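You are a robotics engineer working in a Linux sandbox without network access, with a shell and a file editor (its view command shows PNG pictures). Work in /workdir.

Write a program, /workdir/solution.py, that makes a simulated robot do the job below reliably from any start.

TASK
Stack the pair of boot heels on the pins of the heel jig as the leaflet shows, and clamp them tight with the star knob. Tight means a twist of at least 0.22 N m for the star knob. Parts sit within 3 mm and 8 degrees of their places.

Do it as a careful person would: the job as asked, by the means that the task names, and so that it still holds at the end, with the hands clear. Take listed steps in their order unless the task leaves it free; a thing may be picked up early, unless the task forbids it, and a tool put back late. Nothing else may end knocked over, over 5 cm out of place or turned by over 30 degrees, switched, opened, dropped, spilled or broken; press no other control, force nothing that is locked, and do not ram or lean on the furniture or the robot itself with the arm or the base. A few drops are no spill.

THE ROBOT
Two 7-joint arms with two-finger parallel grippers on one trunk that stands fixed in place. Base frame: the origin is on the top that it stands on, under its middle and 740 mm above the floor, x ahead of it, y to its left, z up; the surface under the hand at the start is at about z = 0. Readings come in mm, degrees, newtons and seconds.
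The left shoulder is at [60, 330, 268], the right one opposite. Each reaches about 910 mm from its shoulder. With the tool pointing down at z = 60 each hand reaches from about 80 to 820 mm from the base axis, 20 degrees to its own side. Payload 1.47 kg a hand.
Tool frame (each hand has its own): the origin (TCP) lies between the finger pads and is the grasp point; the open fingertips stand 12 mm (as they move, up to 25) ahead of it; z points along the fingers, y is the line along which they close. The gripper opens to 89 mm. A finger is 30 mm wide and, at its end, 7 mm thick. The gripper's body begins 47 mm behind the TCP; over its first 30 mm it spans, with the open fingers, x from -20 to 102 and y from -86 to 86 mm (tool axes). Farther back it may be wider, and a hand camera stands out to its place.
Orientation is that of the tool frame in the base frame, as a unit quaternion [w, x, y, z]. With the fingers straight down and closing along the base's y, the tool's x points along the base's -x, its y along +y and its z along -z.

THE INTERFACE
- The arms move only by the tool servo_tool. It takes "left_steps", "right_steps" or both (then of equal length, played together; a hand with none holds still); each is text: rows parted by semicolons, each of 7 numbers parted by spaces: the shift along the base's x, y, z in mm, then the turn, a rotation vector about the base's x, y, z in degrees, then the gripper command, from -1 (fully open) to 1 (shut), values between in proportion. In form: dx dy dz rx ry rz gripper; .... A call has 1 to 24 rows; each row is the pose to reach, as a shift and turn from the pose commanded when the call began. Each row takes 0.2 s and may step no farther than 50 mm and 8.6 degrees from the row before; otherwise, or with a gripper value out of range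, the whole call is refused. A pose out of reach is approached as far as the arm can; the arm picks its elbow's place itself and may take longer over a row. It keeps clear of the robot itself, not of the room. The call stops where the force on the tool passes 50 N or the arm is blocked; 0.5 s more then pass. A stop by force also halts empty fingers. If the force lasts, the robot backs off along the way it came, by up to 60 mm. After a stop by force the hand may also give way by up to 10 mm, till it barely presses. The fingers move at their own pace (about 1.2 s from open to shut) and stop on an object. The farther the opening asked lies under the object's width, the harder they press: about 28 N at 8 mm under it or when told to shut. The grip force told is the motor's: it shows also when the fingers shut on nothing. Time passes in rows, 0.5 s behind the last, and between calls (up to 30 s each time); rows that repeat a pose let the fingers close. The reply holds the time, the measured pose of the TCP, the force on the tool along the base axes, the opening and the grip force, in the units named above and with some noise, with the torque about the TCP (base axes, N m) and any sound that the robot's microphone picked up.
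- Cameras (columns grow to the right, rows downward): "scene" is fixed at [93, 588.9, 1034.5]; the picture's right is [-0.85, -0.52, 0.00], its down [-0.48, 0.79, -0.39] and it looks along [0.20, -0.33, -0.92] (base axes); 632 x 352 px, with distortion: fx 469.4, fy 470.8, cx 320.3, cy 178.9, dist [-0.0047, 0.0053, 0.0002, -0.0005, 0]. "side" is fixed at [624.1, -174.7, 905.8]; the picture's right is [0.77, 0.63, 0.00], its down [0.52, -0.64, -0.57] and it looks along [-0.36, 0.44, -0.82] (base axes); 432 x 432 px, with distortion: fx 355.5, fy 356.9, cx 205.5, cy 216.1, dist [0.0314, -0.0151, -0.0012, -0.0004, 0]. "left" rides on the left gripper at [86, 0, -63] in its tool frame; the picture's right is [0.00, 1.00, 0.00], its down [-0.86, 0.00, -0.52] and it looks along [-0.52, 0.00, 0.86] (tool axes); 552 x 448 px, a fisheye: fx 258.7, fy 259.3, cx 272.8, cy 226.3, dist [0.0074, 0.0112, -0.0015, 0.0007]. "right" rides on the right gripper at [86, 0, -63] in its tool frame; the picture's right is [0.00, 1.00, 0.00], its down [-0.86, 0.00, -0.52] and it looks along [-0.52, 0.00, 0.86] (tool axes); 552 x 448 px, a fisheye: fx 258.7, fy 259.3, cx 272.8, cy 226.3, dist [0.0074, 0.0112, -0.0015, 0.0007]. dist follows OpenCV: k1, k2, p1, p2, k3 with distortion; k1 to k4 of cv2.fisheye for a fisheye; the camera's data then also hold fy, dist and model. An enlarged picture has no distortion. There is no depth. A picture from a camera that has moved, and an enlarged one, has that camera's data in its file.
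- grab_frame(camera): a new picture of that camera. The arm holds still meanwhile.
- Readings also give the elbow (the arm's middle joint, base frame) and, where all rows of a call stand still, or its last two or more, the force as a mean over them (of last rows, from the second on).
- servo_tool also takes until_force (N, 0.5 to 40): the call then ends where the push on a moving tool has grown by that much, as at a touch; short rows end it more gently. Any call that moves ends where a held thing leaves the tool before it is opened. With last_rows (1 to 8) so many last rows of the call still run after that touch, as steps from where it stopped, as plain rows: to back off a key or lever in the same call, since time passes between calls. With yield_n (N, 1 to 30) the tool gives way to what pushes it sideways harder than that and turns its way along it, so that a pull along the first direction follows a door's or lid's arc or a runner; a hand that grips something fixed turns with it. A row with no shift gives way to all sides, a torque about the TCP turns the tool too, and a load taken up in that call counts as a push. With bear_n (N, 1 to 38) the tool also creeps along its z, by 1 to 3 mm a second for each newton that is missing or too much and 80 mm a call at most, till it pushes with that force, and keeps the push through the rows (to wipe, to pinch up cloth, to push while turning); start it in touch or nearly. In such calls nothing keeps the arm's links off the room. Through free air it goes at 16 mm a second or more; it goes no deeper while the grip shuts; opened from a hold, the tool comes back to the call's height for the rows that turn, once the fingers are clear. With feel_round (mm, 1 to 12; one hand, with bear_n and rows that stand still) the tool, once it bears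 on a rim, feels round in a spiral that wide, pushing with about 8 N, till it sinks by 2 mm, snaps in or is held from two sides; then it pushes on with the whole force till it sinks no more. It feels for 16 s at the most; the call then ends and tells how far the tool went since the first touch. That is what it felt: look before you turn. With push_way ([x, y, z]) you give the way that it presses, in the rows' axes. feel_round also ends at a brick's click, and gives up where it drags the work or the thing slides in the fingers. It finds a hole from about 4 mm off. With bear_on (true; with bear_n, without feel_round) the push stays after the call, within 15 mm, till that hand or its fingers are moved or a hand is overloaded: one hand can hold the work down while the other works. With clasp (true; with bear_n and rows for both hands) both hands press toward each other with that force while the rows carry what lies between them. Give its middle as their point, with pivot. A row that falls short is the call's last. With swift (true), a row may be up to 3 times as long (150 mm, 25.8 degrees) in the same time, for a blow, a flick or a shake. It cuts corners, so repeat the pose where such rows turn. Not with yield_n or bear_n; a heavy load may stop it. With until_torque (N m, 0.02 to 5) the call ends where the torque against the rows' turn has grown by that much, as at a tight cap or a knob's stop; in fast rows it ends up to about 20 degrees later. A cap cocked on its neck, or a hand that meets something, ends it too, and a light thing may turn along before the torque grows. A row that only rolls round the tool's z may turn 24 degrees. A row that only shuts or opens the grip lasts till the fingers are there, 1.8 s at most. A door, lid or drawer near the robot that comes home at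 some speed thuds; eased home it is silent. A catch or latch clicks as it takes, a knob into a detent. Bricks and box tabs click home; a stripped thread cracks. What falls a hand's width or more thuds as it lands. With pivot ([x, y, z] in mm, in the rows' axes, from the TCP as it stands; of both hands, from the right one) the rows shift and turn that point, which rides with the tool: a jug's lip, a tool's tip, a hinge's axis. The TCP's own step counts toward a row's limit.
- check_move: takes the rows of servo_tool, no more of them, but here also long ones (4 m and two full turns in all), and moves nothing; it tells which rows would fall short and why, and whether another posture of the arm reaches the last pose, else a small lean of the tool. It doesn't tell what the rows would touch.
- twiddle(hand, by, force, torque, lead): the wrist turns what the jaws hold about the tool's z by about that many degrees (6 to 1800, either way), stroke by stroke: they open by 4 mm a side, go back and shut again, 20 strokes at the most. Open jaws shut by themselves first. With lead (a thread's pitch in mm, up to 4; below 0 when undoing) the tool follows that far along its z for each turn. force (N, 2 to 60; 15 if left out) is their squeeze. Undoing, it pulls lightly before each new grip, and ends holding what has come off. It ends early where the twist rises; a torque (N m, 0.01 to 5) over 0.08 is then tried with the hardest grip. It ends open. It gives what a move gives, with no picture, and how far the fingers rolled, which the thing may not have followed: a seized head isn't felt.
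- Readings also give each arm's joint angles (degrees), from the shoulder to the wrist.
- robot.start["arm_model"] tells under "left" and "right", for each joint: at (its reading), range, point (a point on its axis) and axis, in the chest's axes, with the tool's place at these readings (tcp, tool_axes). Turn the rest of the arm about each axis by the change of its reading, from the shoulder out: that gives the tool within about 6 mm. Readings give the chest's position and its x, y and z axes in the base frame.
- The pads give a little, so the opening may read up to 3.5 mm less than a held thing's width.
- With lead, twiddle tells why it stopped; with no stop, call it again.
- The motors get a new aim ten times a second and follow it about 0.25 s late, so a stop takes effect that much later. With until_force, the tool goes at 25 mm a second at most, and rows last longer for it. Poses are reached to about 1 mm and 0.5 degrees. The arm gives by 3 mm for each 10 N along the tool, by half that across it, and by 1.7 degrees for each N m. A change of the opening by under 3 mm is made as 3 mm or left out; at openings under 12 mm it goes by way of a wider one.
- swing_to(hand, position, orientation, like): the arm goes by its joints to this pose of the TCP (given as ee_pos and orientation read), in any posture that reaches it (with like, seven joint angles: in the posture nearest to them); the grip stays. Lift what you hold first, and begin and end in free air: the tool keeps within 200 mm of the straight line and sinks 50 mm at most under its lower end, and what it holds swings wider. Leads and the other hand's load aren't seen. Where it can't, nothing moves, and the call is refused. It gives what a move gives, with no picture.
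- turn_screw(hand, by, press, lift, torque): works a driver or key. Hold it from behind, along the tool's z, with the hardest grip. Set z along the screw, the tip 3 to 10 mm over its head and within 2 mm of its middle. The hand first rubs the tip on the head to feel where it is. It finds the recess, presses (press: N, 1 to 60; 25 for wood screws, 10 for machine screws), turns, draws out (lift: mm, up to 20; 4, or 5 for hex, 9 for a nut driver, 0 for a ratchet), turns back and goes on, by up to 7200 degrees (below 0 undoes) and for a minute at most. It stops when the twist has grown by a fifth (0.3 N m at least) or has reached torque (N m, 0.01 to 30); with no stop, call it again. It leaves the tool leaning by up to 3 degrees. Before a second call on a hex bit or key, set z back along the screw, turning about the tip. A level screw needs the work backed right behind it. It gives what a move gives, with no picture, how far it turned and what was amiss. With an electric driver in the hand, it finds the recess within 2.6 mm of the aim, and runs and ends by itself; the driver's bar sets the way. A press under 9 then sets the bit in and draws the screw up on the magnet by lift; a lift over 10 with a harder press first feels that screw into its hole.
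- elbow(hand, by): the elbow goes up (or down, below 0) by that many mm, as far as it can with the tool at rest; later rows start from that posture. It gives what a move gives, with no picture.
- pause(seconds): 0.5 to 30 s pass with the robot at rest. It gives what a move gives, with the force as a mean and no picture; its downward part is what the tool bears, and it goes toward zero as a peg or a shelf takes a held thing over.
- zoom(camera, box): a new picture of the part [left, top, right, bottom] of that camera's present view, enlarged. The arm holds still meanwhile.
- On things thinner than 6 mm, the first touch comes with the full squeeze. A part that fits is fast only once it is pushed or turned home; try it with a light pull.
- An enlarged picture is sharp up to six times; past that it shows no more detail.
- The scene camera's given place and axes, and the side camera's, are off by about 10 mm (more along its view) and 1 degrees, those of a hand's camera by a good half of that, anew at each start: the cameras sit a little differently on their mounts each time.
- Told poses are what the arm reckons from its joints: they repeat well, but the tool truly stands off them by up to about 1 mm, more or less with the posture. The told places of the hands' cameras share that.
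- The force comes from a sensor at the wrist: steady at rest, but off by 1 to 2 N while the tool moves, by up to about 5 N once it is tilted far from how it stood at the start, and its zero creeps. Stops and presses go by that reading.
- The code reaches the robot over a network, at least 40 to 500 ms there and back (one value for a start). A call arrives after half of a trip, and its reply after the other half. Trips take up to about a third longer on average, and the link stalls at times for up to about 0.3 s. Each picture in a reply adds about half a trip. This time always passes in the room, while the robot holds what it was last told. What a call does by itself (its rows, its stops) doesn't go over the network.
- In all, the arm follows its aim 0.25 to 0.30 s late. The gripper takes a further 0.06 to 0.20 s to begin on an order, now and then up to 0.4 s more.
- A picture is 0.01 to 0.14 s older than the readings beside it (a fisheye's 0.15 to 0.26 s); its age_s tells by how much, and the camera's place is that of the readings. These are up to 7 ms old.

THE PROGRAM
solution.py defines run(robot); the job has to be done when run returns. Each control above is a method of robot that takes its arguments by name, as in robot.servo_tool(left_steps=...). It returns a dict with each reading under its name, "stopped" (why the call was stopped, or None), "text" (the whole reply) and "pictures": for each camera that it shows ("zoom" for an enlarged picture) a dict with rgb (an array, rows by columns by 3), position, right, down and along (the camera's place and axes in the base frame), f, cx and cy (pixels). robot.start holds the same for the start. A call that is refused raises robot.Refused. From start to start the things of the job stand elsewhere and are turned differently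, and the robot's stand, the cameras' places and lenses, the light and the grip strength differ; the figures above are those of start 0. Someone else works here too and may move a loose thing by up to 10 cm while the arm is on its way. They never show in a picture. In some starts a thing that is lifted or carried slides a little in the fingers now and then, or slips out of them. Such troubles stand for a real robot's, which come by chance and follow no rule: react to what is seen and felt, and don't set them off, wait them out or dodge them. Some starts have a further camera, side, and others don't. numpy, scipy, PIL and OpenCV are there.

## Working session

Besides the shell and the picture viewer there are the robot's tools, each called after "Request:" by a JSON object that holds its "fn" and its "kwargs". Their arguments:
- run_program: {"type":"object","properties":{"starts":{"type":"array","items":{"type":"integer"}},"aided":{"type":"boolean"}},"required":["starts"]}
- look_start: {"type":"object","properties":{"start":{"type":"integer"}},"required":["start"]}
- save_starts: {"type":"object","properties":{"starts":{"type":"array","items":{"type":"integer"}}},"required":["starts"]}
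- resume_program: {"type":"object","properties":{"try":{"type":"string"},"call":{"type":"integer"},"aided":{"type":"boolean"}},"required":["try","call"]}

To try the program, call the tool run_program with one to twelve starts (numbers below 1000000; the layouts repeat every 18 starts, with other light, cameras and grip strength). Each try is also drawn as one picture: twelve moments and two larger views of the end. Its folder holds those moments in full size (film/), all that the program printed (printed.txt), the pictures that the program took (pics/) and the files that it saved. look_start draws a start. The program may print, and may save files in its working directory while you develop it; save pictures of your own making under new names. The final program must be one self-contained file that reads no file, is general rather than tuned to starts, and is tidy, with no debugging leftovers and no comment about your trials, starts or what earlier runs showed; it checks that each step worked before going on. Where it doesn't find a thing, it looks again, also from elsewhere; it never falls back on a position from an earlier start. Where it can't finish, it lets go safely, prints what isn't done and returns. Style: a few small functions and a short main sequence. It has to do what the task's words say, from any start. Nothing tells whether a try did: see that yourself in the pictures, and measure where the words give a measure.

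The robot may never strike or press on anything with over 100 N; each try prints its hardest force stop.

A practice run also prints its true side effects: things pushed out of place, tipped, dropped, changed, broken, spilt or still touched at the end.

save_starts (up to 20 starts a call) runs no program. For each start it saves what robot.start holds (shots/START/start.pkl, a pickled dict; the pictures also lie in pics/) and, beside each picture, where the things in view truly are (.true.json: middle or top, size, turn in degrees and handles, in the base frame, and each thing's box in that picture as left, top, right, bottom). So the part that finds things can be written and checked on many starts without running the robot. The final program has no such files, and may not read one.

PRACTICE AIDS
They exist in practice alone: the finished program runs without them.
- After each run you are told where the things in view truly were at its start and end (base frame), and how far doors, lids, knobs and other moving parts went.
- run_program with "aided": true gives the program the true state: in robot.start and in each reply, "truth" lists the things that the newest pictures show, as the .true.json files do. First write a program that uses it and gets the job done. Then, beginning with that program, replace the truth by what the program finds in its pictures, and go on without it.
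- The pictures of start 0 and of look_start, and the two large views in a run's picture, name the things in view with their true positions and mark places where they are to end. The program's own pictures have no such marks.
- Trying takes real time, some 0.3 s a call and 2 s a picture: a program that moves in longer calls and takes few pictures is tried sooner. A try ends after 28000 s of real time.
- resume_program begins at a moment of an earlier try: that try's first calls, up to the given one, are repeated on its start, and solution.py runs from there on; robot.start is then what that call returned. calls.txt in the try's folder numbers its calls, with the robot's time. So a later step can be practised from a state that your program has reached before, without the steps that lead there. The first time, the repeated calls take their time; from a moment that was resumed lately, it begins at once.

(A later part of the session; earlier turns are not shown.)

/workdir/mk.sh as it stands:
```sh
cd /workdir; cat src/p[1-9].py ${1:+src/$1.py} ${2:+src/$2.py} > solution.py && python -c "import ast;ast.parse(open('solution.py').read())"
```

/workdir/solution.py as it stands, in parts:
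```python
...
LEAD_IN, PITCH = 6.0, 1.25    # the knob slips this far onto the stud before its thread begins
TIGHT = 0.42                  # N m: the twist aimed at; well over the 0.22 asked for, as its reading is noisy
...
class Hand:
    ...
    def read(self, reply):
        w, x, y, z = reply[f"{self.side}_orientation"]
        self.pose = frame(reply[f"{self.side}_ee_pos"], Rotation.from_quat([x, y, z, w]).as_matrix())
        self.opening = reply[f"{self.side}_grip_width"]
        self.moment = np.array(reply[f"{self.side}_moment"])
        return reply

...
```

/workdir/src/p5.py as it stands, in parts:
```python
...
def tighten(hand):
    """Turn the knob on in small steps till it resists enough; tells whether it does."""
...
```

```bash
cd /workdir && sed -n 330,660p solution.py
```

```text
    points, ways, printed = visible_edges(view, pieces, pose)
    pixel, normal, scale = project_edges(view, pose, points, ways)
    span = reach * scale + 1
    steps = np.arange(-span - 5, span + 5, 0.5)
    across = pixel[:, None] + steps[:, None] * normal[:, None]
    along = (normal[:, ::-1] * [1, -1])[:, None]
    profile = np.mean([sample(view.image, across + k * along) for k in (-2, -1, 0, 1, 2)], 0)
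    width = max(1.6, 0.6 * scale)
    strength = np.where(printed[:, None], gaussian_filter1d(profile.mean(2), width, order=2) * width,
                        np.linalg.norm(gaussian_filter1d(profile, 2.4, axis=1, order=1), axis=2))
    peak = np.where(abs(steps) <= span, strength * np.exp(-0.5 * (steps / span) ** 2), -1).argmax(1)
    before, top, after = (strength[np.arange(len(peak)), peak + k] for k in (-1, 0, 1))
    offset = steps[peak] + 0.25 * (after - before) / np.maximum(2 * top - before - after, 1e-6)
    clear = (top >= before) & (top >= after) & (top > 0.004)
    return points, pixel + (offset * clear)[:, None] * normal, normal * (clear / scale)[:, None]


def misfit(view, pose, match, mount=None):
    points, pixel, normal = match
    return ((view.pixels(carry(pose, points), mount) - pixel) * normal).sum(1)


def fit(view, pieces, pose, doubt):
    """Draw the pieces onto the picture's edges; the score is the share of the edges that were met.

    doubt: how far each of the pose's six numbers may be off, then by what share length and width may."""
    def posed(step):
        return nudged(pose, step * doubt) @ np.diag([*(1 + step * doubt)[6:], 1, 1])

    step, doubt = np.zeros(8), np.r_[doubt, 0, 0][:8]
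    for reach in (2.5, 1.5, 1.0, 0.6):
        match = match_edges(view, pieces, posed(step), reach)
        step = least_squares(lambda s: np.r_[misfit(view, posed(s), match), 0.15 * s], step,
                             loss=robust(len(match[0]), reach / 4), max_nfev=12).x
    match = match_edges(view, pieces, posed(step), 1.5)
    met = (abs(misfit(view, posed(step), match)) < 0.4) & match[2].any(1)
    eye = carry(np.linalg.inv(posed(step)), view.eye) - [0, 0, pieces[0][0].height]
    edge_on = eye[2] < 0.2 * np.linalg.norm(eye)    # any straight line would suit such a pose
    return Sighting(0.0 if edge_on else met.mean(), nudged(pose, step * doubt), view)


def grid(x, y, z, z_step=6.0):
    """Shifts of up to x, y and z either way."""
    spans = (np.arange(-(far // step), far // step + 1) * step for far, step in ((x, 1.5), (y, 1.5), (z, z_step)))
    return np.reshape(np.meshgrid(*spans), (3, -1)).T


def locate(view, pieces, poses, shifts, doubt):
    """Try each of the poses with each of the shifts, and fit the pieces at the few that suit the edges best."""
    shrink = min(1.0, 1.5 / project_edges(view, poses[0], *visible_edges(view, pieces, poses[0])[:2])[2])
    field = edge_field(cv2.resize(view.image, None, fx=shrink, fy=shrink, interpolation=cv2.INTER_AREA), 1.0)
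    ranked = []
    for pose in poses:
        points, ways, _ = (column[::2] for column in visible_edges(view, pieces, pose))
        normals = doubled(project_edges(view, pose, points, ways)[1])
        pixels = view.pixels(carry(pose, points) + shifts[:, None])
        scores = (sample(field, (pixels + 0.5) * shrink - 0.5) * normals).mean((1, 2))
        ranked.append(Sighting(scores.max(), at(*shifts[scores.argmax()]) @ pose, view))
    return best_first(fit(view, pieces, s.pose, doubt) for s in best_first(ranked)[:2 + len(poses) // 20])[0]


def robust(count, width):
    """A loss that forgives outliers among the first count residuals and is square for the rest."""
    def loss(z):
        soft = np.where(np.arange(len(z)) < count, 1 / width ** 2, 1e-9)
        u = 1 + z * soft
        return np.array([np.log1p(z * soft) / soft, 1 / u, -soft / u ** 2])
    return loss


def alone(part):
    return [(part, np.eye(4))]


# ---------------------------------------------------------------- moving

FULL_OPENING = 88.9
CRUISE = 118.0    # the TCP's height on the way: what it holds then clears the stud
WRIST, CAMERA = [0, 0, -247], [[108, -25, -64], [108, 25, -64]]    # in the tool's frame; the camera's outer corners


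def gap(a, b):
    """How far two poses of the tool differ; a degree counts as 2 mm."""
    return max(np.linalg.norm(a[:3, 3] - b[:3, 3]), 2 * np.linalg.norm(turn_between(a, b)))


class Hand:
    """An arm with its gripper and its camera."""

    def __init__(self, robot, side):
        self.robot, self.side = robot, side
        self.shoulder = np.add(robot.start["arm_model"][side]["point"][0], robot.start["chest position"])
        self.mount = np.zeros(6)    # the camera's error, found by calibrate
        self.jig = None             # the jig's pose as this arm reckons it
        self.fence = np.inf         # beyond this x stands the leaflet: there the hand only goes to and fro
        self.grip = -1.0
        self.source = None          # the tool's pose where it took what it holds
        self.read(robot.start)
        self.first_view = View(robot.start["pictures"][side], self.mount, self.pose, self.opening)

    def read(self, reply):
        w, x, y, z = reply[f"{self.side}_orientation"]
        self.pose = frame(reply[f"{self.side}_ee_pos"], Rotation.from_quat([x, y, z, w]).as_matrix())
        self.opening = reply[f"{self.side}_grip_width"]
        self.moment = np.array(reply[f"{self.side}_moment"])
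        return reply

    def look(self, points=None):
        """The camera's whole picture, or an enlarged one round the points."""
        if points is None:
            picture = self.robot.grab_frame(camera=self.side)["pictures"][self.side]
        else:
            self.read(self.robot.pause(seconds=0.5))
            pixels = self.first_view.pixels(carry(self.first_view.tool @ np.linalg.inv(self.pose), points))
            size = np.array(self.first_view.image.shape[1::-1])
            half = np.clip(np.ptp(pixels, axis=0).max() / 2, 46, size.min() / 2 - 1)
            middle = np.clip((pixels.min(0) + pixels.max(0)) / 2, half, size - half)
            box = [int(v) for v in (*(middle - half), *(middle + half))]
            picture = self.robot.zoom(camera=self.side, box=box)["pictures"]["zoom"]
        return View(picture, self.mount, self.pose, self.opening)

    def bearing(self, pose):
        x, y = pose[:2, 3] - self.shoulder[:2]
        return np.degrees(np.arctan2(y, x))

    def radius(self, pose):
        return np.linalg.norm(pose[:2, 3] - self.shoulder[:2])

    def roll(self, pose):
        """How far the wrist's last joint stands from the middle of its range at this pose."""
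        return wrap(yaw_of(pose) - self.bearing(pose))

    def kept_within(self, pose, nearest, farthest=np.inf):
        radius = self.radius(pose)
        return at(*(pose[:2, 3] - self.shoulder[:2]) * (np.clip(radius, nearest, farthest) / radius - 1)) @ pose

    def reaches(self, pose):
        """Whether the arm, neither folded up nor stretched, takes this pose."""
        line = carry(pose, WRIST) - self.shoulder
        along = line @ pose[:3, 2]
        return 150 < np.hypot(along, np.sqrt(line @ line - along ** 2) - 76) < 630 and abs(self.roll(pose)) < 160

    def route(self, start, goal, step=40.0):
        """Poses on the straight way, but round the shoulder, and turning the way that the wrist can."""
        spin = self.roll(goal) - self.roll(start) + self.bearing(goal) - self.bearing(start)
        lean, shift = turn_between(at(yaw=spin) @ start, goal), goal[:3, 3] - start[:3, 3]
        count = int(max(np.linalg.norm(shift) / step, (abs(spin) + np.linalg.norm(lean)) / 7.5)) + 1
        nearest = min(230, self.radius(start), self.radius(goal))
        return [self.kept_within(frame(start[:3, 3] + t * shift, turn(t * lean) @ turn([0, 0, t * spin])
                                       @ start[:3, :3]), nearest) for t in np.arange(1, count + 1) / count]

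    def rows(self, poses):
        steps = [(*(pose[:3, 3] - self.pose[:3, 3]), *turn_between(self.pose, pose), self.grip) for pose in poses]
        return {f"{self.side}_steps": ";".join(" ".join(f"{v:.3f}" for v in step) for step in steps)}

    def play(self, poses, **options):
        """Go through the poses; tells why the arm stopped, if it did."""
        return self.read(self.robot.servo_tool(**self.rows(poses), **options))["stopped"]

    def go(self, goal, within=2.0):
        """Move through free air."""
        for _ in range(4):
            if gap(self.pose, goal) < within:
                return
            poses = self.route(self.pose, goal, step=32)[:22]
            stopped = self.play(poses + poses[-1:])
            if stopped:
                raise Trouble(f"the {self.side} arm stopped: {stopped}")
        if gap(self.pose, goal) > 12:
            raise Trouble(f"the {self.side} arm fell short")

    def feel(self, goal, force):
        """Move slowly till the goal or a touch; tells how much of the way is left."""
        self.play(self.route(self.pose, goal, step=4)[:24], until_force=force)
        return np.linalg.norm(self.pose[:3, 3] - goal[:3, 3])

    def set_opening(self, opening):
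        self.grip = float(np.clip(1 - 2 * opening / FULL_OPENING, -1, 1))
        self.play([self.pose] * 2)

    def waypoints(self, goal):
        """Up, back behind the fence, across, and forward to above the goal."""
        up, over = (at_height(pose, max(pose[2, 3], CRUISE)) for pose in (self.pose, goal))
        return [up, *(at(x=min(0, self.fence - pose[0, 3])) @ pose for pose in (up, over)), over]

    def swing(self, goal, posture):
        """Go by the joints to near this posture; straight moves let the elbow drift out to the walls."""
        x, y, z, w = Rotation.from_matrix(goal[:3, :3]).as_quat().tolist()
        with suppress(self.robot.Refused):
            reply = self.robot.swing_to(hand=self.side, position=goal[:3, 3].tolist(), orientation=[w, x, y, z],
                                        like=[float(angle) for angle in posture])
            if self.read(reply)["stopped"]:
                raise Trouble(f"the {self.side} arm stopped: {reply['stopped']}")

    def travel(self, goal, posture=None):
        """Go to above the goal; in straight lines if the hand holds something."""
        up, back, across, over = self.waypoints(goal)
        self.go(up)
        self.go(back)
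        if self.grip < 1 and gap(self.pose, across) > 30:
            mirror = 1 if self.side == "right" else -1
            elbow_up = [mirror * self.bearing(across) - 12, 0, 12, 130, 0, 60, -mirror * self.roll(across)]
            self.swing(across, posture or elbow_up)
        self.go(across)
        self.go(over)

    def can_get_to(self, goal):
        stops = [self.pose, *self.waypoints(goal), goal]
        poses = [pose for a, b in zip(stops, stops[1:]) if gap(a, b) > 2 for pose in self.route(a, b)[::-4][::-1]]
        return "short" not in self.robot.check_move(**self.rows(poses[-24:] or [goal]))["text"]

    def view_from(self, pose, points=None):
        """Take a picture from as near to the pose as the arm gets with ease."""
        self.travel(self.kept_within(pose, 250, 76 + np.sqrt(610 ** 2 - (pose[2, 3] - 21) ** 2)))
        return self.look(points)

    def park(self):
        """Get out of the other arm's way, with the elbow turned in."""
        self.travel(pointing_down(self.shoulder[0] + 300, self.shoulder[1], 520, 0), [-30, -24, 18, 88, 8, 112, 18])


# ---------------------------------------------------------------- finding things

SURVEY = {"right": ((-330, -90), (-330, 90), (-100, 90), (130, 90), (160, -60)),
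          "left": ((330, 90), (400, 10), (330, -50))}    # the hand's y and heading for each picture
BENCH_LEFT = 360.0    # so far to the left of the jig the hand keeps clear of the wall


class Bench:
    """The hands, and what is known of the work."""

    def __init__(self, robot):
        self.hands = [Hand(robot, "right"), Hand(robot, "left")]
        self.at_work = self.hands[1]
        self.views = {}     # each hand's survey, while it is up to date
        self.surveys = 0
        self.jig = None
        self.placed = []    # (part, its pose in the jig's frame)

    def uppermost(self):
        """What shows on the jig: the plate, or else each heel's top layer or printed outline."""
        tops = {}
        for part, seat in [(PRINT, at(0, y, JIG_TOP)) for y in HEEL_Y.values()] + self.placed:
            if part is PLATE:
                return [(part, seat)]
            tops[round(seat[1, 3])] = (part, seat)
        return list(tops.values())


def take(bench, hand):
    """Make this hand the one at work."""
    if hand is not bench.at_work:
        bench.at_work.park()
        bench.at_work = hand
    if hand.jig is None and bench.jig is not None:
        calibrate(hand, bench.uppermost(), bench.jig)


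def survey(bench):
    """Take pictures over the table: with the right hand, then with the left, then anew from other places."""
    if len(bench.views) == 2:
        bench.views.clear()
    hand = bench.hands[len(bench.views)]
    bench.surveys += hand.side == "right"
    x = (380, 330, 280)[bench.surveys % 3]
    poses = [pointing_down(x, y, 290, heading) for y, heading in SURVEY[hand.side]
             if hand.side == "right" or y < bench.jig[1, 3] + BENCH_LEFT]
    if poses:
        take(bench, hand)
    bench.views[hand.side] = [hand.view_from(pose) for pose in poses]


def sightings(views, part):
    return best_first(s for view in views
                      for s in spot(view, part, part.rest, (40, view.eye[1] - 400, 620, view.eye[1] + 400))[:6])


def crossing(a, b, part):
    """The part's pose where the lines of sight of two sightings cross, and by how much they miss."""
    eyes = np.array([a.view.eye, b.view.eye])
    rays = np.array([carry(s.pose, [0, 0, part.height]) for s in (a, b)]) - eyes
    ends = eyes + rays * np.linalg.lstsq(np.c_[rays[0], -rays[1]], eyes[1] - eyes[0], rcond=None)[0][:, None]
    x, y, z = ends.mean(0)
    return at(x, y, z - part.height, yaw_of(a.pose)), np.linalg.norm(ends[0] - ends[1])


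def candidates(views, part):
    """The places at which two views agree that the part lies, the surest first."""
    agreed = []
    for a, b in combinations(sightings(views, part), 2):
        if (apart(a.pose, b.pose) < 50 and np.linalg.norm(a.view.eye - b.view.eye) > 70
                and abs(wrap(yaw_of(a.pose) - yaw_of(b.pose), part.symmetry)) < 16):
            pose, miss = crossing(a, b, part)
            if miss < 6 and -14 < pose[2, 3] < 48:
                laid_out = -13 < pose[2, 3] - part.rest < 9
                agreed.append(Sighting((a.score + b.score) / 2 + 0.15 * laid_out, a.pose if laid_out else pose, a.view))
    agreed = best_first(agreed)
    return [s for k, s in enumerate(agreed) if all(apart(s.pose, t.pose) > 20 for t in agreed[:k])]


def extent(pieces, pose, margin):
    """Points round the pieces, to frame a picture."""
    return np.vstack([ring(part, pose @ offset, margin, z) for part, offset in pieces for z in (0, part.height)])


def reconcile(matches, jig):
    """The camera's error and the jig's pose that best suit all the matches (view, its matched edges)."""
    def misfits(v):
        edges = [misfit(view, jig @ at(v[6], v[7], yaw=v[8]), match, v[:6]) for view, match in matches]
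        return np.concatenate([*edges, v[:6] * [0.05, 0.05, 0.05, 0.4, 0.4, 0.4]])

    found = least_squares(misfits, np.zeros(9)).x
    found = least_squares(misfits, found, loss=robust(sum(len(match[0]) for _, match in matches), 0.15))
    if np.median(abs(found.fun)) > 0.3:
        raise Trouble("the views of the heel jig do not agree")
    return found.x[:6], jig @ at(*found.x[6:8], yaw=found.x[8])


def calibrate(hand, pieces, jig):
    """Find the camera's error and the jig's pose together, from views of the jig all round."""
    hand.mount[:] = 0
    matches = []
    for x, y, z, heading in ((0, 0, 280, 0), (0, -30, 150, 80), (0, 55, 125, 0), (0, -55, 125, 0), (0, 30, 150, -60)):
        view = hand.view_from(jig @ pointing_down(x, y, z, heading), extent(pieces, jig, 25))
        seen = locate(view, pieces, [jig @ at(yaw=yaw) for yaw in (0, -3, 3)], grid(24, 24, 8, 8), (5, 5, 5, 1, 1, 2))
        if seen.score < 0.5:
            raise Trouble("the heel jig does not show clearly")
        matches.append((view, match_edges(view, pieces, seen.pose, 0.6)))
        hand.mount[:], jig = reconcile(matches, jig)
    hand.jig = jig
```

```bash
cd /workdir && sed -n 660,970p solution.py
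```

```text
def find_jig(bench):
    hand = bench.hands[0]
    for _ in range(3):
        bench.views.clear()
        with suppress(Trouble):
            survey(bench)
        for sighting in sightings(bench.views.get("right", []), JIG)[:3]:
            with suppress(Trouble):
                calibrate(hand, bench.uppermost(), levelled(sighting.pose, 0))
                bench.jig = hand.jig
                for each in bench.hands:
                    each.fence = bench.jig[0, 3] + 100
                return
    raise Missing("the heel jig was not found")


def find(bench, part, seat, rejected):
    """The part's likeliest place. A heel's layers come from the board on that heel's side."""
    taken = [bench.jig @ pose for other, pose in bench.placed if other is part]
    for attempt in range(7):
        if attempt or not bench.views:
            survey(bench)
        sure = attempt < 2
        for seen in candidates(sum(bench.views.values(), []), part):
            own_side = (seen.pose[1, 3] - bench.jig[1, 3]) * seat[1, 3] >= 0 or seen.pose[2, 3] != part.rest
            if (seen.score > (0.72 if sure else 0.5) and (own_side or not sure)
                    and all(apart(seen.pose, pose) > 15 for pose in taken + rejected)):
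                return seen
    raise Missing(f"the {part.name} was not found")


def examine(hand, part, pose, reach):
    """The part's exact pose from an enlarged picture, if it lies within reach of this one, flat or tipped."""
    view, shifts = hand.look(extent(alone(part), pose, reach + 4)), grid(reach, reach, reach)
    seen = locate(view, alone(part), [pose @ at(yaw=yaw) for yaw in (0, -4, 4)], shifts, (3, 3, 4, 3, 3, 3))
    if seen.score < 0.8:
        poses = [levelled(pose, pose[2, 3]) @ at(yaw=way, pitch=lean) @ at(yaw=yaw - way)
                 for lean in (7, 15, 23, 31) for way in range(0, 360, 30) for yaw in (-7, 0, 7)]
        tipped = locate(view, alone(part), poses, shifts, (4, 4, 5, 6, 6, 6))
        tipped = fit(view, alone(part), tipped.pose, (4, 4, 5, 6, 6, 6))
        seen = tipped if tipped.score > max(seen.score + 0.1, 0.65) else seen
    if seen.score < 0.55:
        raise Trouble(f"the {part.name} is not where it was seen")
    return seen.pose if lean_of(seen.pose) > 4 else levelled(seen.pose, seen.pose[2, 3])


# ---------------------------------------------------------------- choosing a grip

Plan = namedtuple("Plan", "cost hand width hold seat")    # hold: the tool's pose in the part's frame


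def holds(part, grip, tilts=(0, 6, 12, 17, 21, 26)):
    """The tool's poses on the part for this grip: every heading that suits it, upright or tilted."""
    return [pointing_down(grip.x, 0, part.grip_z + 15 * np.sin(np.radians(tilt)), grip.heading + heading, tilt)
            @ at(z=-fingertip(grip.width)) for heading in np.arange(0, 360, min(part.symmetry, 180)) for tilt in tilts]


def clears_stud(tool, width):
    """Whether the fingers, at this pose in the jig's frame, can let go without touching the stud."""
    stud = carry(np.linalg.inv(tool), [[0, 0, z] for z in np.linspace(JIG_TOP, STUD_TOP, 12)])
    boxes = np.array(finger_boxes(width + 6, margin=0))
    outside = np.maximum(boxes.min(1) - stud[:, None], stud[:, None] - boxes.max(1)).clip(0)
    return np.linalg.norm(outside, axis=-1).min() > 4.5


def crowding(seen, part, width, hold):
    """The share of the room beside the part, where the fingers go, that shows edges of other things."""
    view = seen.view
    edges = np.linalg.norm(edge_field(view.image, 1.0), axis=2)
    outline = view.pixels(extent(alone(part), seen.pose, 5))
    cv2.fillConvexPoly(edges, cv2.convexHull(outline.round().astype(np.int32)), 0)
    room = [[x, side * (width / 2 + y), 5] for x in range(-18, 19, 3) for y in range(0, 25, 3) for side in (-1, 1)]
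    return (sample(edges, view.pixels(carry(seen.pose @ levelled(hold, 0), room))) > 0.5).mean()


def drawbacks(bench, part, seen, grip, hold, failed):
    """What speaks against a hold: the leaflet, which leans back, the arms' columns, tilt, and earlier failures."""
    tool = seen.pose @ hold
    if carry(tool, CAMERA)[:, 2].min() < 35 or not clears_stud(np.linalg.inv(bench.jig) @ tool, grip.width):
        return np.inf
    corners = carry(tool, np.vstack([*finger_boxes(grip.width + 12, margin=0), CAMERA]))
    cost = max(0, (corners[:, 0] - 0.55 * corners[:, 2]).max() - bench.jig[0, 3] - 150)
    cost += sum(max(0, 235 - hand.radius(tool @ at(*WRIST))) for hand in bench.hands)
    cost += 150 * sum(abs(wrap(yaw_of(tool) - yaw_of(other), 180)) < 20 and apart(tool, other) < 18 for other in failed)
    cost += 100 * (grip != part.grips[0]) + (lean_of(hold) + lean_of(tool)) * (0.5 if part in LIFTS else 1.5)
    return cost + (20 * (abs(yaw_of(hold)) > 135) if part in LIFTS else 200 * crowding(seen, part, grip.width, hold))


def plans(bench, part, seen, seat, failed):
    """All the ways to bring the part to its seat, the best first."""
    found = []
    for grip, hold in ((grip, hold) for grip in part.grips for hold in holds(part, grip)):
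        tool, cost = seen.pose @ hold, drawbacks(bench, part, seen, grip, hold, failed)
        seats = [seat @ at(yaw=yaw) for yaw in np.arange(0, 360, part.symmetry)]
        seats = [pose for pose in seats if clears_stud(pose @ hold, grip.width)]
        for hand in bench.hands:
            usable = [pose for pose in seats if hand.reaches(bench.jig @ pose @ hold)]
            if usable and cost < np.inf and hand.reaches(tool) and hand.reaches(at_height(tool, CRUISE)):
                best = min(usable, key=lambda pose: abs(hand.roll(bench.jig @ pose @ hold)))
                roll = abs(hand.roll(tool)) + abs(hand.roll(bench.jig @ best @ hold))
                found.append(Plan(cost + roll / 60 + 19 * (hand.side == "left"), hand, grip.width, hold, best))
    return sorted(found, key=lambda plan: plan.cost)


def choose(bench, part, seen, seat, failed):
    for plan in plans(bench, part, seen, seat, failed):
        take(bench, plan.hand)
        if plan.hand.can_get_to(seen.pose @ plan.hold):
            return plan
    raise Trouble(f"the {part.name} is out of reach")


# ---------------------------------------------------------------- taking and placing

def grasp(part, pose, plan):
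    """Close the fingers on the part; gives its pose in the tool's frame.

    The fingertips move ahead as they shut, so the hand feels for the ground below its hold and draws back."""
    hand, hold = plan.hand, plan.hold
    above = at(z=part.height + 10 - hold[2, 3] + fingertip(plan.width)) @ hold
    hand.go(at_height(pose @ above, CRUISE))
    if hand.feel(pose @ above, force=6) > 3:
        raise Trouble(f"something is in the way above the {part.name}")
    pose = examine(hand, part, pose, 3)
    hand.go(pose @ above, within=0.6)
    if hand.feel(pose @ at(z=-3) @ hold, force=5) + part.grip_z > part.height - 1:
        raise Trouble(f"something is in the way beside the {part.name}")
    hand.go(at(*3 * pose[:3, 2]) @ hand.pose)
    hand.set_opening(0)
    hand.source = hand.pose
    if abs(hand.opening - plan.width) > 4:
        raise Trouble(f"the fingers missed the {part.name}")
    return np.linalg.inv(hand.pose) @ pose


def fetch(bench, part, seat, rejected, failed):
    """Find the part and take it. Places and grips that prove bad are added to rejected and failed."""
    seen = find(bench, part, seat, rejected)
    rejected.append(seen.pose)
    for reach in (12, 6):    # a part that turns out to lie tipped needs a second plan
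        plan = choose(bench, part, seen, seat, failed)
        plan.hand.travel(seen.pose @ plan.hold)
        plan.hand.set_opening(plan.width + 12)
        seen = seen._replace(pose=examine(plan.hand, part, seen.pose, reach))
        if lean_of(seen.pose) < 1:
            break
    rejected.pop()
    failed.append(seen.pose @ plan.hold)
    held = grasp(part, seen.pose, plan)
    failed.pop()
    return plan, held


def let_go(hand):
    hand.set_opening(hand.opening + 7)
    hand.go(at_height(hand.pose, max(CRUISE, hand.pose[2, 3])))


def put_back(hand):
    """Set down what the hand still holds where it took it, and get clear."""
    hand.read(hand.robot.pause(seconds=1.5))
    if hand.grip == 1 and hand.opening > 3 and gap(hand.pose, hand.source) > 3:
        with suppress(Trouble):
            hand.travel(hand.source)
            hand.feel(hand.source, force=8)
    with suppress(Trouble):
        let_go(hand)


def look_in_hand(hand, part, held):
    """The part's pose in the tool's frame: it may have slid, and rubber is narrower in the grip."""
    view, tips = hand.look(extent(alone(part), hand.pose @ held, 12)), at(z=fingertip(hand.opening) - 6)
    doubt = (3, 3, 3, 4, 4, 2, *part.give * held[1, :2])
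    poses = [hand.pose @ tips @ at(pitch=pitch) @ np.linalg.inv(tips) @ held for pitch in range(-12, 13, 3)]
    slid = locate(view, alone(part), poses, grid(9, 0, 7.5, 1.5) @ hand.pose[:3, :3].T, doubt)
    seen = best_first([fit(view, alone(part), hand.pose @ held, doubt), slid])[0]
    if seen.score < 0.5:
        raise Trouble(f"the {part.name} does not show between the fingers")
    return np.linalg.inv(hand.pose) @ seen.pose


def sight_jig(bench, hand):
    """The jig's pose as the camera sees it from here, which takes the arm's own error out."""
    pieces = bench.uppermost()
    seen = fit(hand.look(extent(pieces, hand.jig, 6)), pieces, hand.jig, (2, 2, 2, 0.3, 0.3, 1))
    return levelled(seen.pose, seen.pose[2, 3]) if seen.score > 0.5 else hand.jig


def lowered(hand, held, pose):
    """The tool's pose that sets the part down at pose, or as low as the fingertips allow."""
    tool = pose @ np.linalg.inv(held)
    tips = carry(tool, [[x, 0, fingertip(hand.opening)] for x in (-15, 15)])[:, 2].min()
    return at(z=max(0, pose[2, 3] + 0.6 - tips)) @ tool


def thread_on(bench, hand, part, held, seat):
    """Lower the part over the pins or the stud, down to its seat."""
    entry = PIN_TOP if part in LIFTS else STUD_TOP
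    caught = PIN_TOP + 4 if part is PLATE else entry - 3
    over = hand.jig @ seat @ np.linalg.inv(held)
    hand.travel(next((at(x) @ over for x in (-90, 90) if part is PLATE and hand.reaches(at(x) @ over)), over))
    jig = sight_jig(bench, hand)
    hand.travel(over)
    for _ in range(3):
        hand.go(jig @ at_height(seat, entry + 12) @ np.linalg.inv(held))
        held = look_in_hand(hand, part, held)
        if not clears_stud(seat @ np.linalg.inv(held), hand.opening):
            raise Trouble(f"the {part.name} has slid in the fingers")
        hand.go(jig @ at_height(seat, entry + 3) @ np.linalg.inv(held), within=0.3)
        hand.feel(lowered(hand, held, jig @ seat), force=8)
        if (np.linalg.inv(jig) @ hand.pose @ held)[2, 3] > caught and hand.opening > 3:
            hand.play([hand.pose] * 2, bear_n=8, feel_round=4, push_way=[0, 0, -1])
        if (np.linalg.inv(jig) @ hand.pose @ held)[2, 3] < caught:
            return
    raise Trouble(f"the {part.name} does not go down")


def is_seated(part, plan):
    """Whether the part shows in its seat, from where the hand let go or else from a second place."""
    hand, pose = plan.hand, plan.hand.jig @ plan.seat
    for viewpoint in (pose @ plan.hold, hand.jig @ pointing_down(-20, plan.seat[1, 3], 150, 0)):
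        hand.travel(viewpoint)
        view = hand.look(extent(alone(part), pose, 8))
        seen = fit(view, alone(part), pose, (1, 1, 1, 0.5, 0.5, 2, *part.give * plan.hold[:2, 1]))
        in_place = apart(seen.pose, pose) < 2.5 and abs(seen.pose[2, 3] - pose[2, 3]) < 3
        if seen.score > 0.6 and in_place and stands_out(view, part, seen.pose):
            return True
    return False


def stack(bench, part, seat):
    """Bring the part to its seat; after a mishap, look for it anew. Gives the plan that did it."""
    rejected, failed, plan = [], [], None
    for _ in range(8):
        try:
            plan, held = fetch(bench, part, seat, rejected, failed)
            thread_on(bench, plan.hand, part, held, plan.seat)
            let_go(plan.hand)
        except Missing:
            raise
        except Trouble as trouble:
            print(f"Looking again: {trouble}.")
            put_back(bench.at_work)
        if plan and plan.hand is bench.at_work and is_seated(part, plan):
            bench.placed.append((part, plan.seat))
            return plan
        bench.views.clear()
    raise Trouble(f"the {part.name} could not be put in its place")


# ---------------------------------------------------------------- clamping

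def tighten(hand):
    """Turn the knob on in small steps till it resists enough; tells whether it does."""
    unloaded, twists = hand.moment[2], []
    hand.set_opening(0)
    while len(twists) < 5 or np.median(twists[-5:]) < TIGHT and len(twists) < 25:
        hand.play([hand.pose @ at(yaw=1.5)] * 3, until_torque=0.8)
        twists.append(hand.moment[2] - unloaded)
    hand.set_opening(hand.opening + 20)
    return np.median(twists[-5:]) >= TIGHT


def clamp(plan):
    """Screw the knob, which sits on the stud, down onto the spacer till it is tight."""
    hand, grip = plan.hand, KNOB.grips[0]
    yaw = yaw_of(examine(hand, KNOB, hand.jig @ plan.seat, 3)) - yaw_of(hand.jig)
    knob = hand.jig @ at(z=plan.seat[2, 3], yaw=yaw)
    hold = min(holds(KNOB, grip, tilts=[0]), key=lambda hold: abs(hand.roll(knob @ hold)))
    hand.set_opening(grip.width + 20)
    hand.travel(knob @ hold)
    hand.feel(knob @ hold, force=6)
    for _ in range(7):
        if hand.read(hand.robot.twiddle(hand=hand.side, by=1800, lead=PITCH, torque=TIGHT))["stopped"] and tighten(hand):
            break
    else:
        raise Trouble("the star knob did not come tight")
    yaw = yaw_of(np.linalg.inv(hand.jig) @ hand.pose @ np.linalg.inv(hold))
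    let_go(hand)
    if not is_seated(KNOB, plan._replace(hold=hold, seat=at(z=SPACER_TOP, yaw=yaw))):
        raise Trouble("the star knob is stiff, but does not show down on the spacer")


def run(robot):
    bench = Bench(robot)
    steps, z = [], JIG_TOP
    for part in LIFTS:
        steps += [(part, at(0, y, z)) for y in HEEL_Y.values()]
        z += part.height
    steps += [(PLATE, at(z=z, yaw=90)), (SPACER, at(z=z + PLATE.height)), (KNOB, at(z=STUD_TOP - LEAD_IN))]
    try:
        find_jig(bench)
        for part, seat in steps:
            plan = stack(bench, part, seat)
        clamp(plan)
        print("Both heels are stacked and clamped tight.")
    except (Trouble, robot.Refused) as trouble:
        undone = [f"put on the {part.name}" for part, _ in steps[len(bench.placed):]] + ["tighten the star knob"]
        print(f"Stopped: {trouble}. Still to do: {', '.join(undone)}.")
    with suppress(Trouble, robot.Refused):
        put_back(bench.at_work)
        bench.at_work.park()
```

```bash
cd /workdir && awk 'length > 120 {print FILENAME": "FNR": "length}' solution.py src/p*.py; python - <<'E'
import ast,re
src=open('/workdir/solution.py').read()
t=ast.parse(src)
names={}
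for n in ast.walk(t):
    if isinstance(n,(ast.FunctionDef,ast.ClassDef)): names[n.name]=n.lineno
for n in t.body:
    if isinstance(n,ast.Assign):
        for tg in n.targets:
            for x in ast.walk(tg):
                if isinstance(x,ast.Name): names[x.id]=n.lineno
    if isinstance(n,(ast.Import,ast.ImportFrom)):
        for a in n.names: names[a.asname or a.name]=n.lineno
for k,l in names.items():
    c=len(re.findall(r'\b'+k+r'\b',src))
    if c<2: print('unused',k,l)
print(sorted([(n.end_lineno-n.lineno+1,n.name) for n in ast.walk(t) if isinstance(n,ast.FunctionDef)])[::-1][:8])
E
grep -n "open(\|print(\|truth" solution.py
```

```text
solution.py: 935: 121
src/p5.py: 230: 121
src/probe.py: 8: 246
src/probe.py: 19: 210
[(20, 'thread_on'), (20, 'spot'), (19, 'run'), (19, 'grasp'), (18, 'stack'), (18, 'clamp'), (17, 'visible_edges'), (17, 'match_edges')]
903:            print(f"Looking again: {trouble}.")
957:        print("Both heels are stacked and clamped tight.")
960:        print(f"Stopped: {trouble}. Still to do: {', '.join(undone)}.")
```

```bash
cd /workdir && python - <<'E'
p='src/p5.py'
s=open(p).read()
a='''        if hand.read(hand.robot.twiddle(hand=hand.side, by=1800, lead=PITCH, torque=TIGHT))["stopped"] and tighten(hand):
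'''
b='''        reply = hand.read(hand.robot.twiddle(hand=hand.side, by=1800, lead=PITCH, torque=TIGHT))
        if reply["stopped"] and tighten(hand):
'''
assert a in s
open(p,'w').write(s.replace(a,b))
E
sh mk.sh && python -c "import solution" && awk 'length > 120' solution.py | wc -l && cp -r src src_v31 && cp solution.py final_v31.py && md5sum solution.py
```

```text
0
131f160d6495635d1ba4e977834e33a9  solution.py
```

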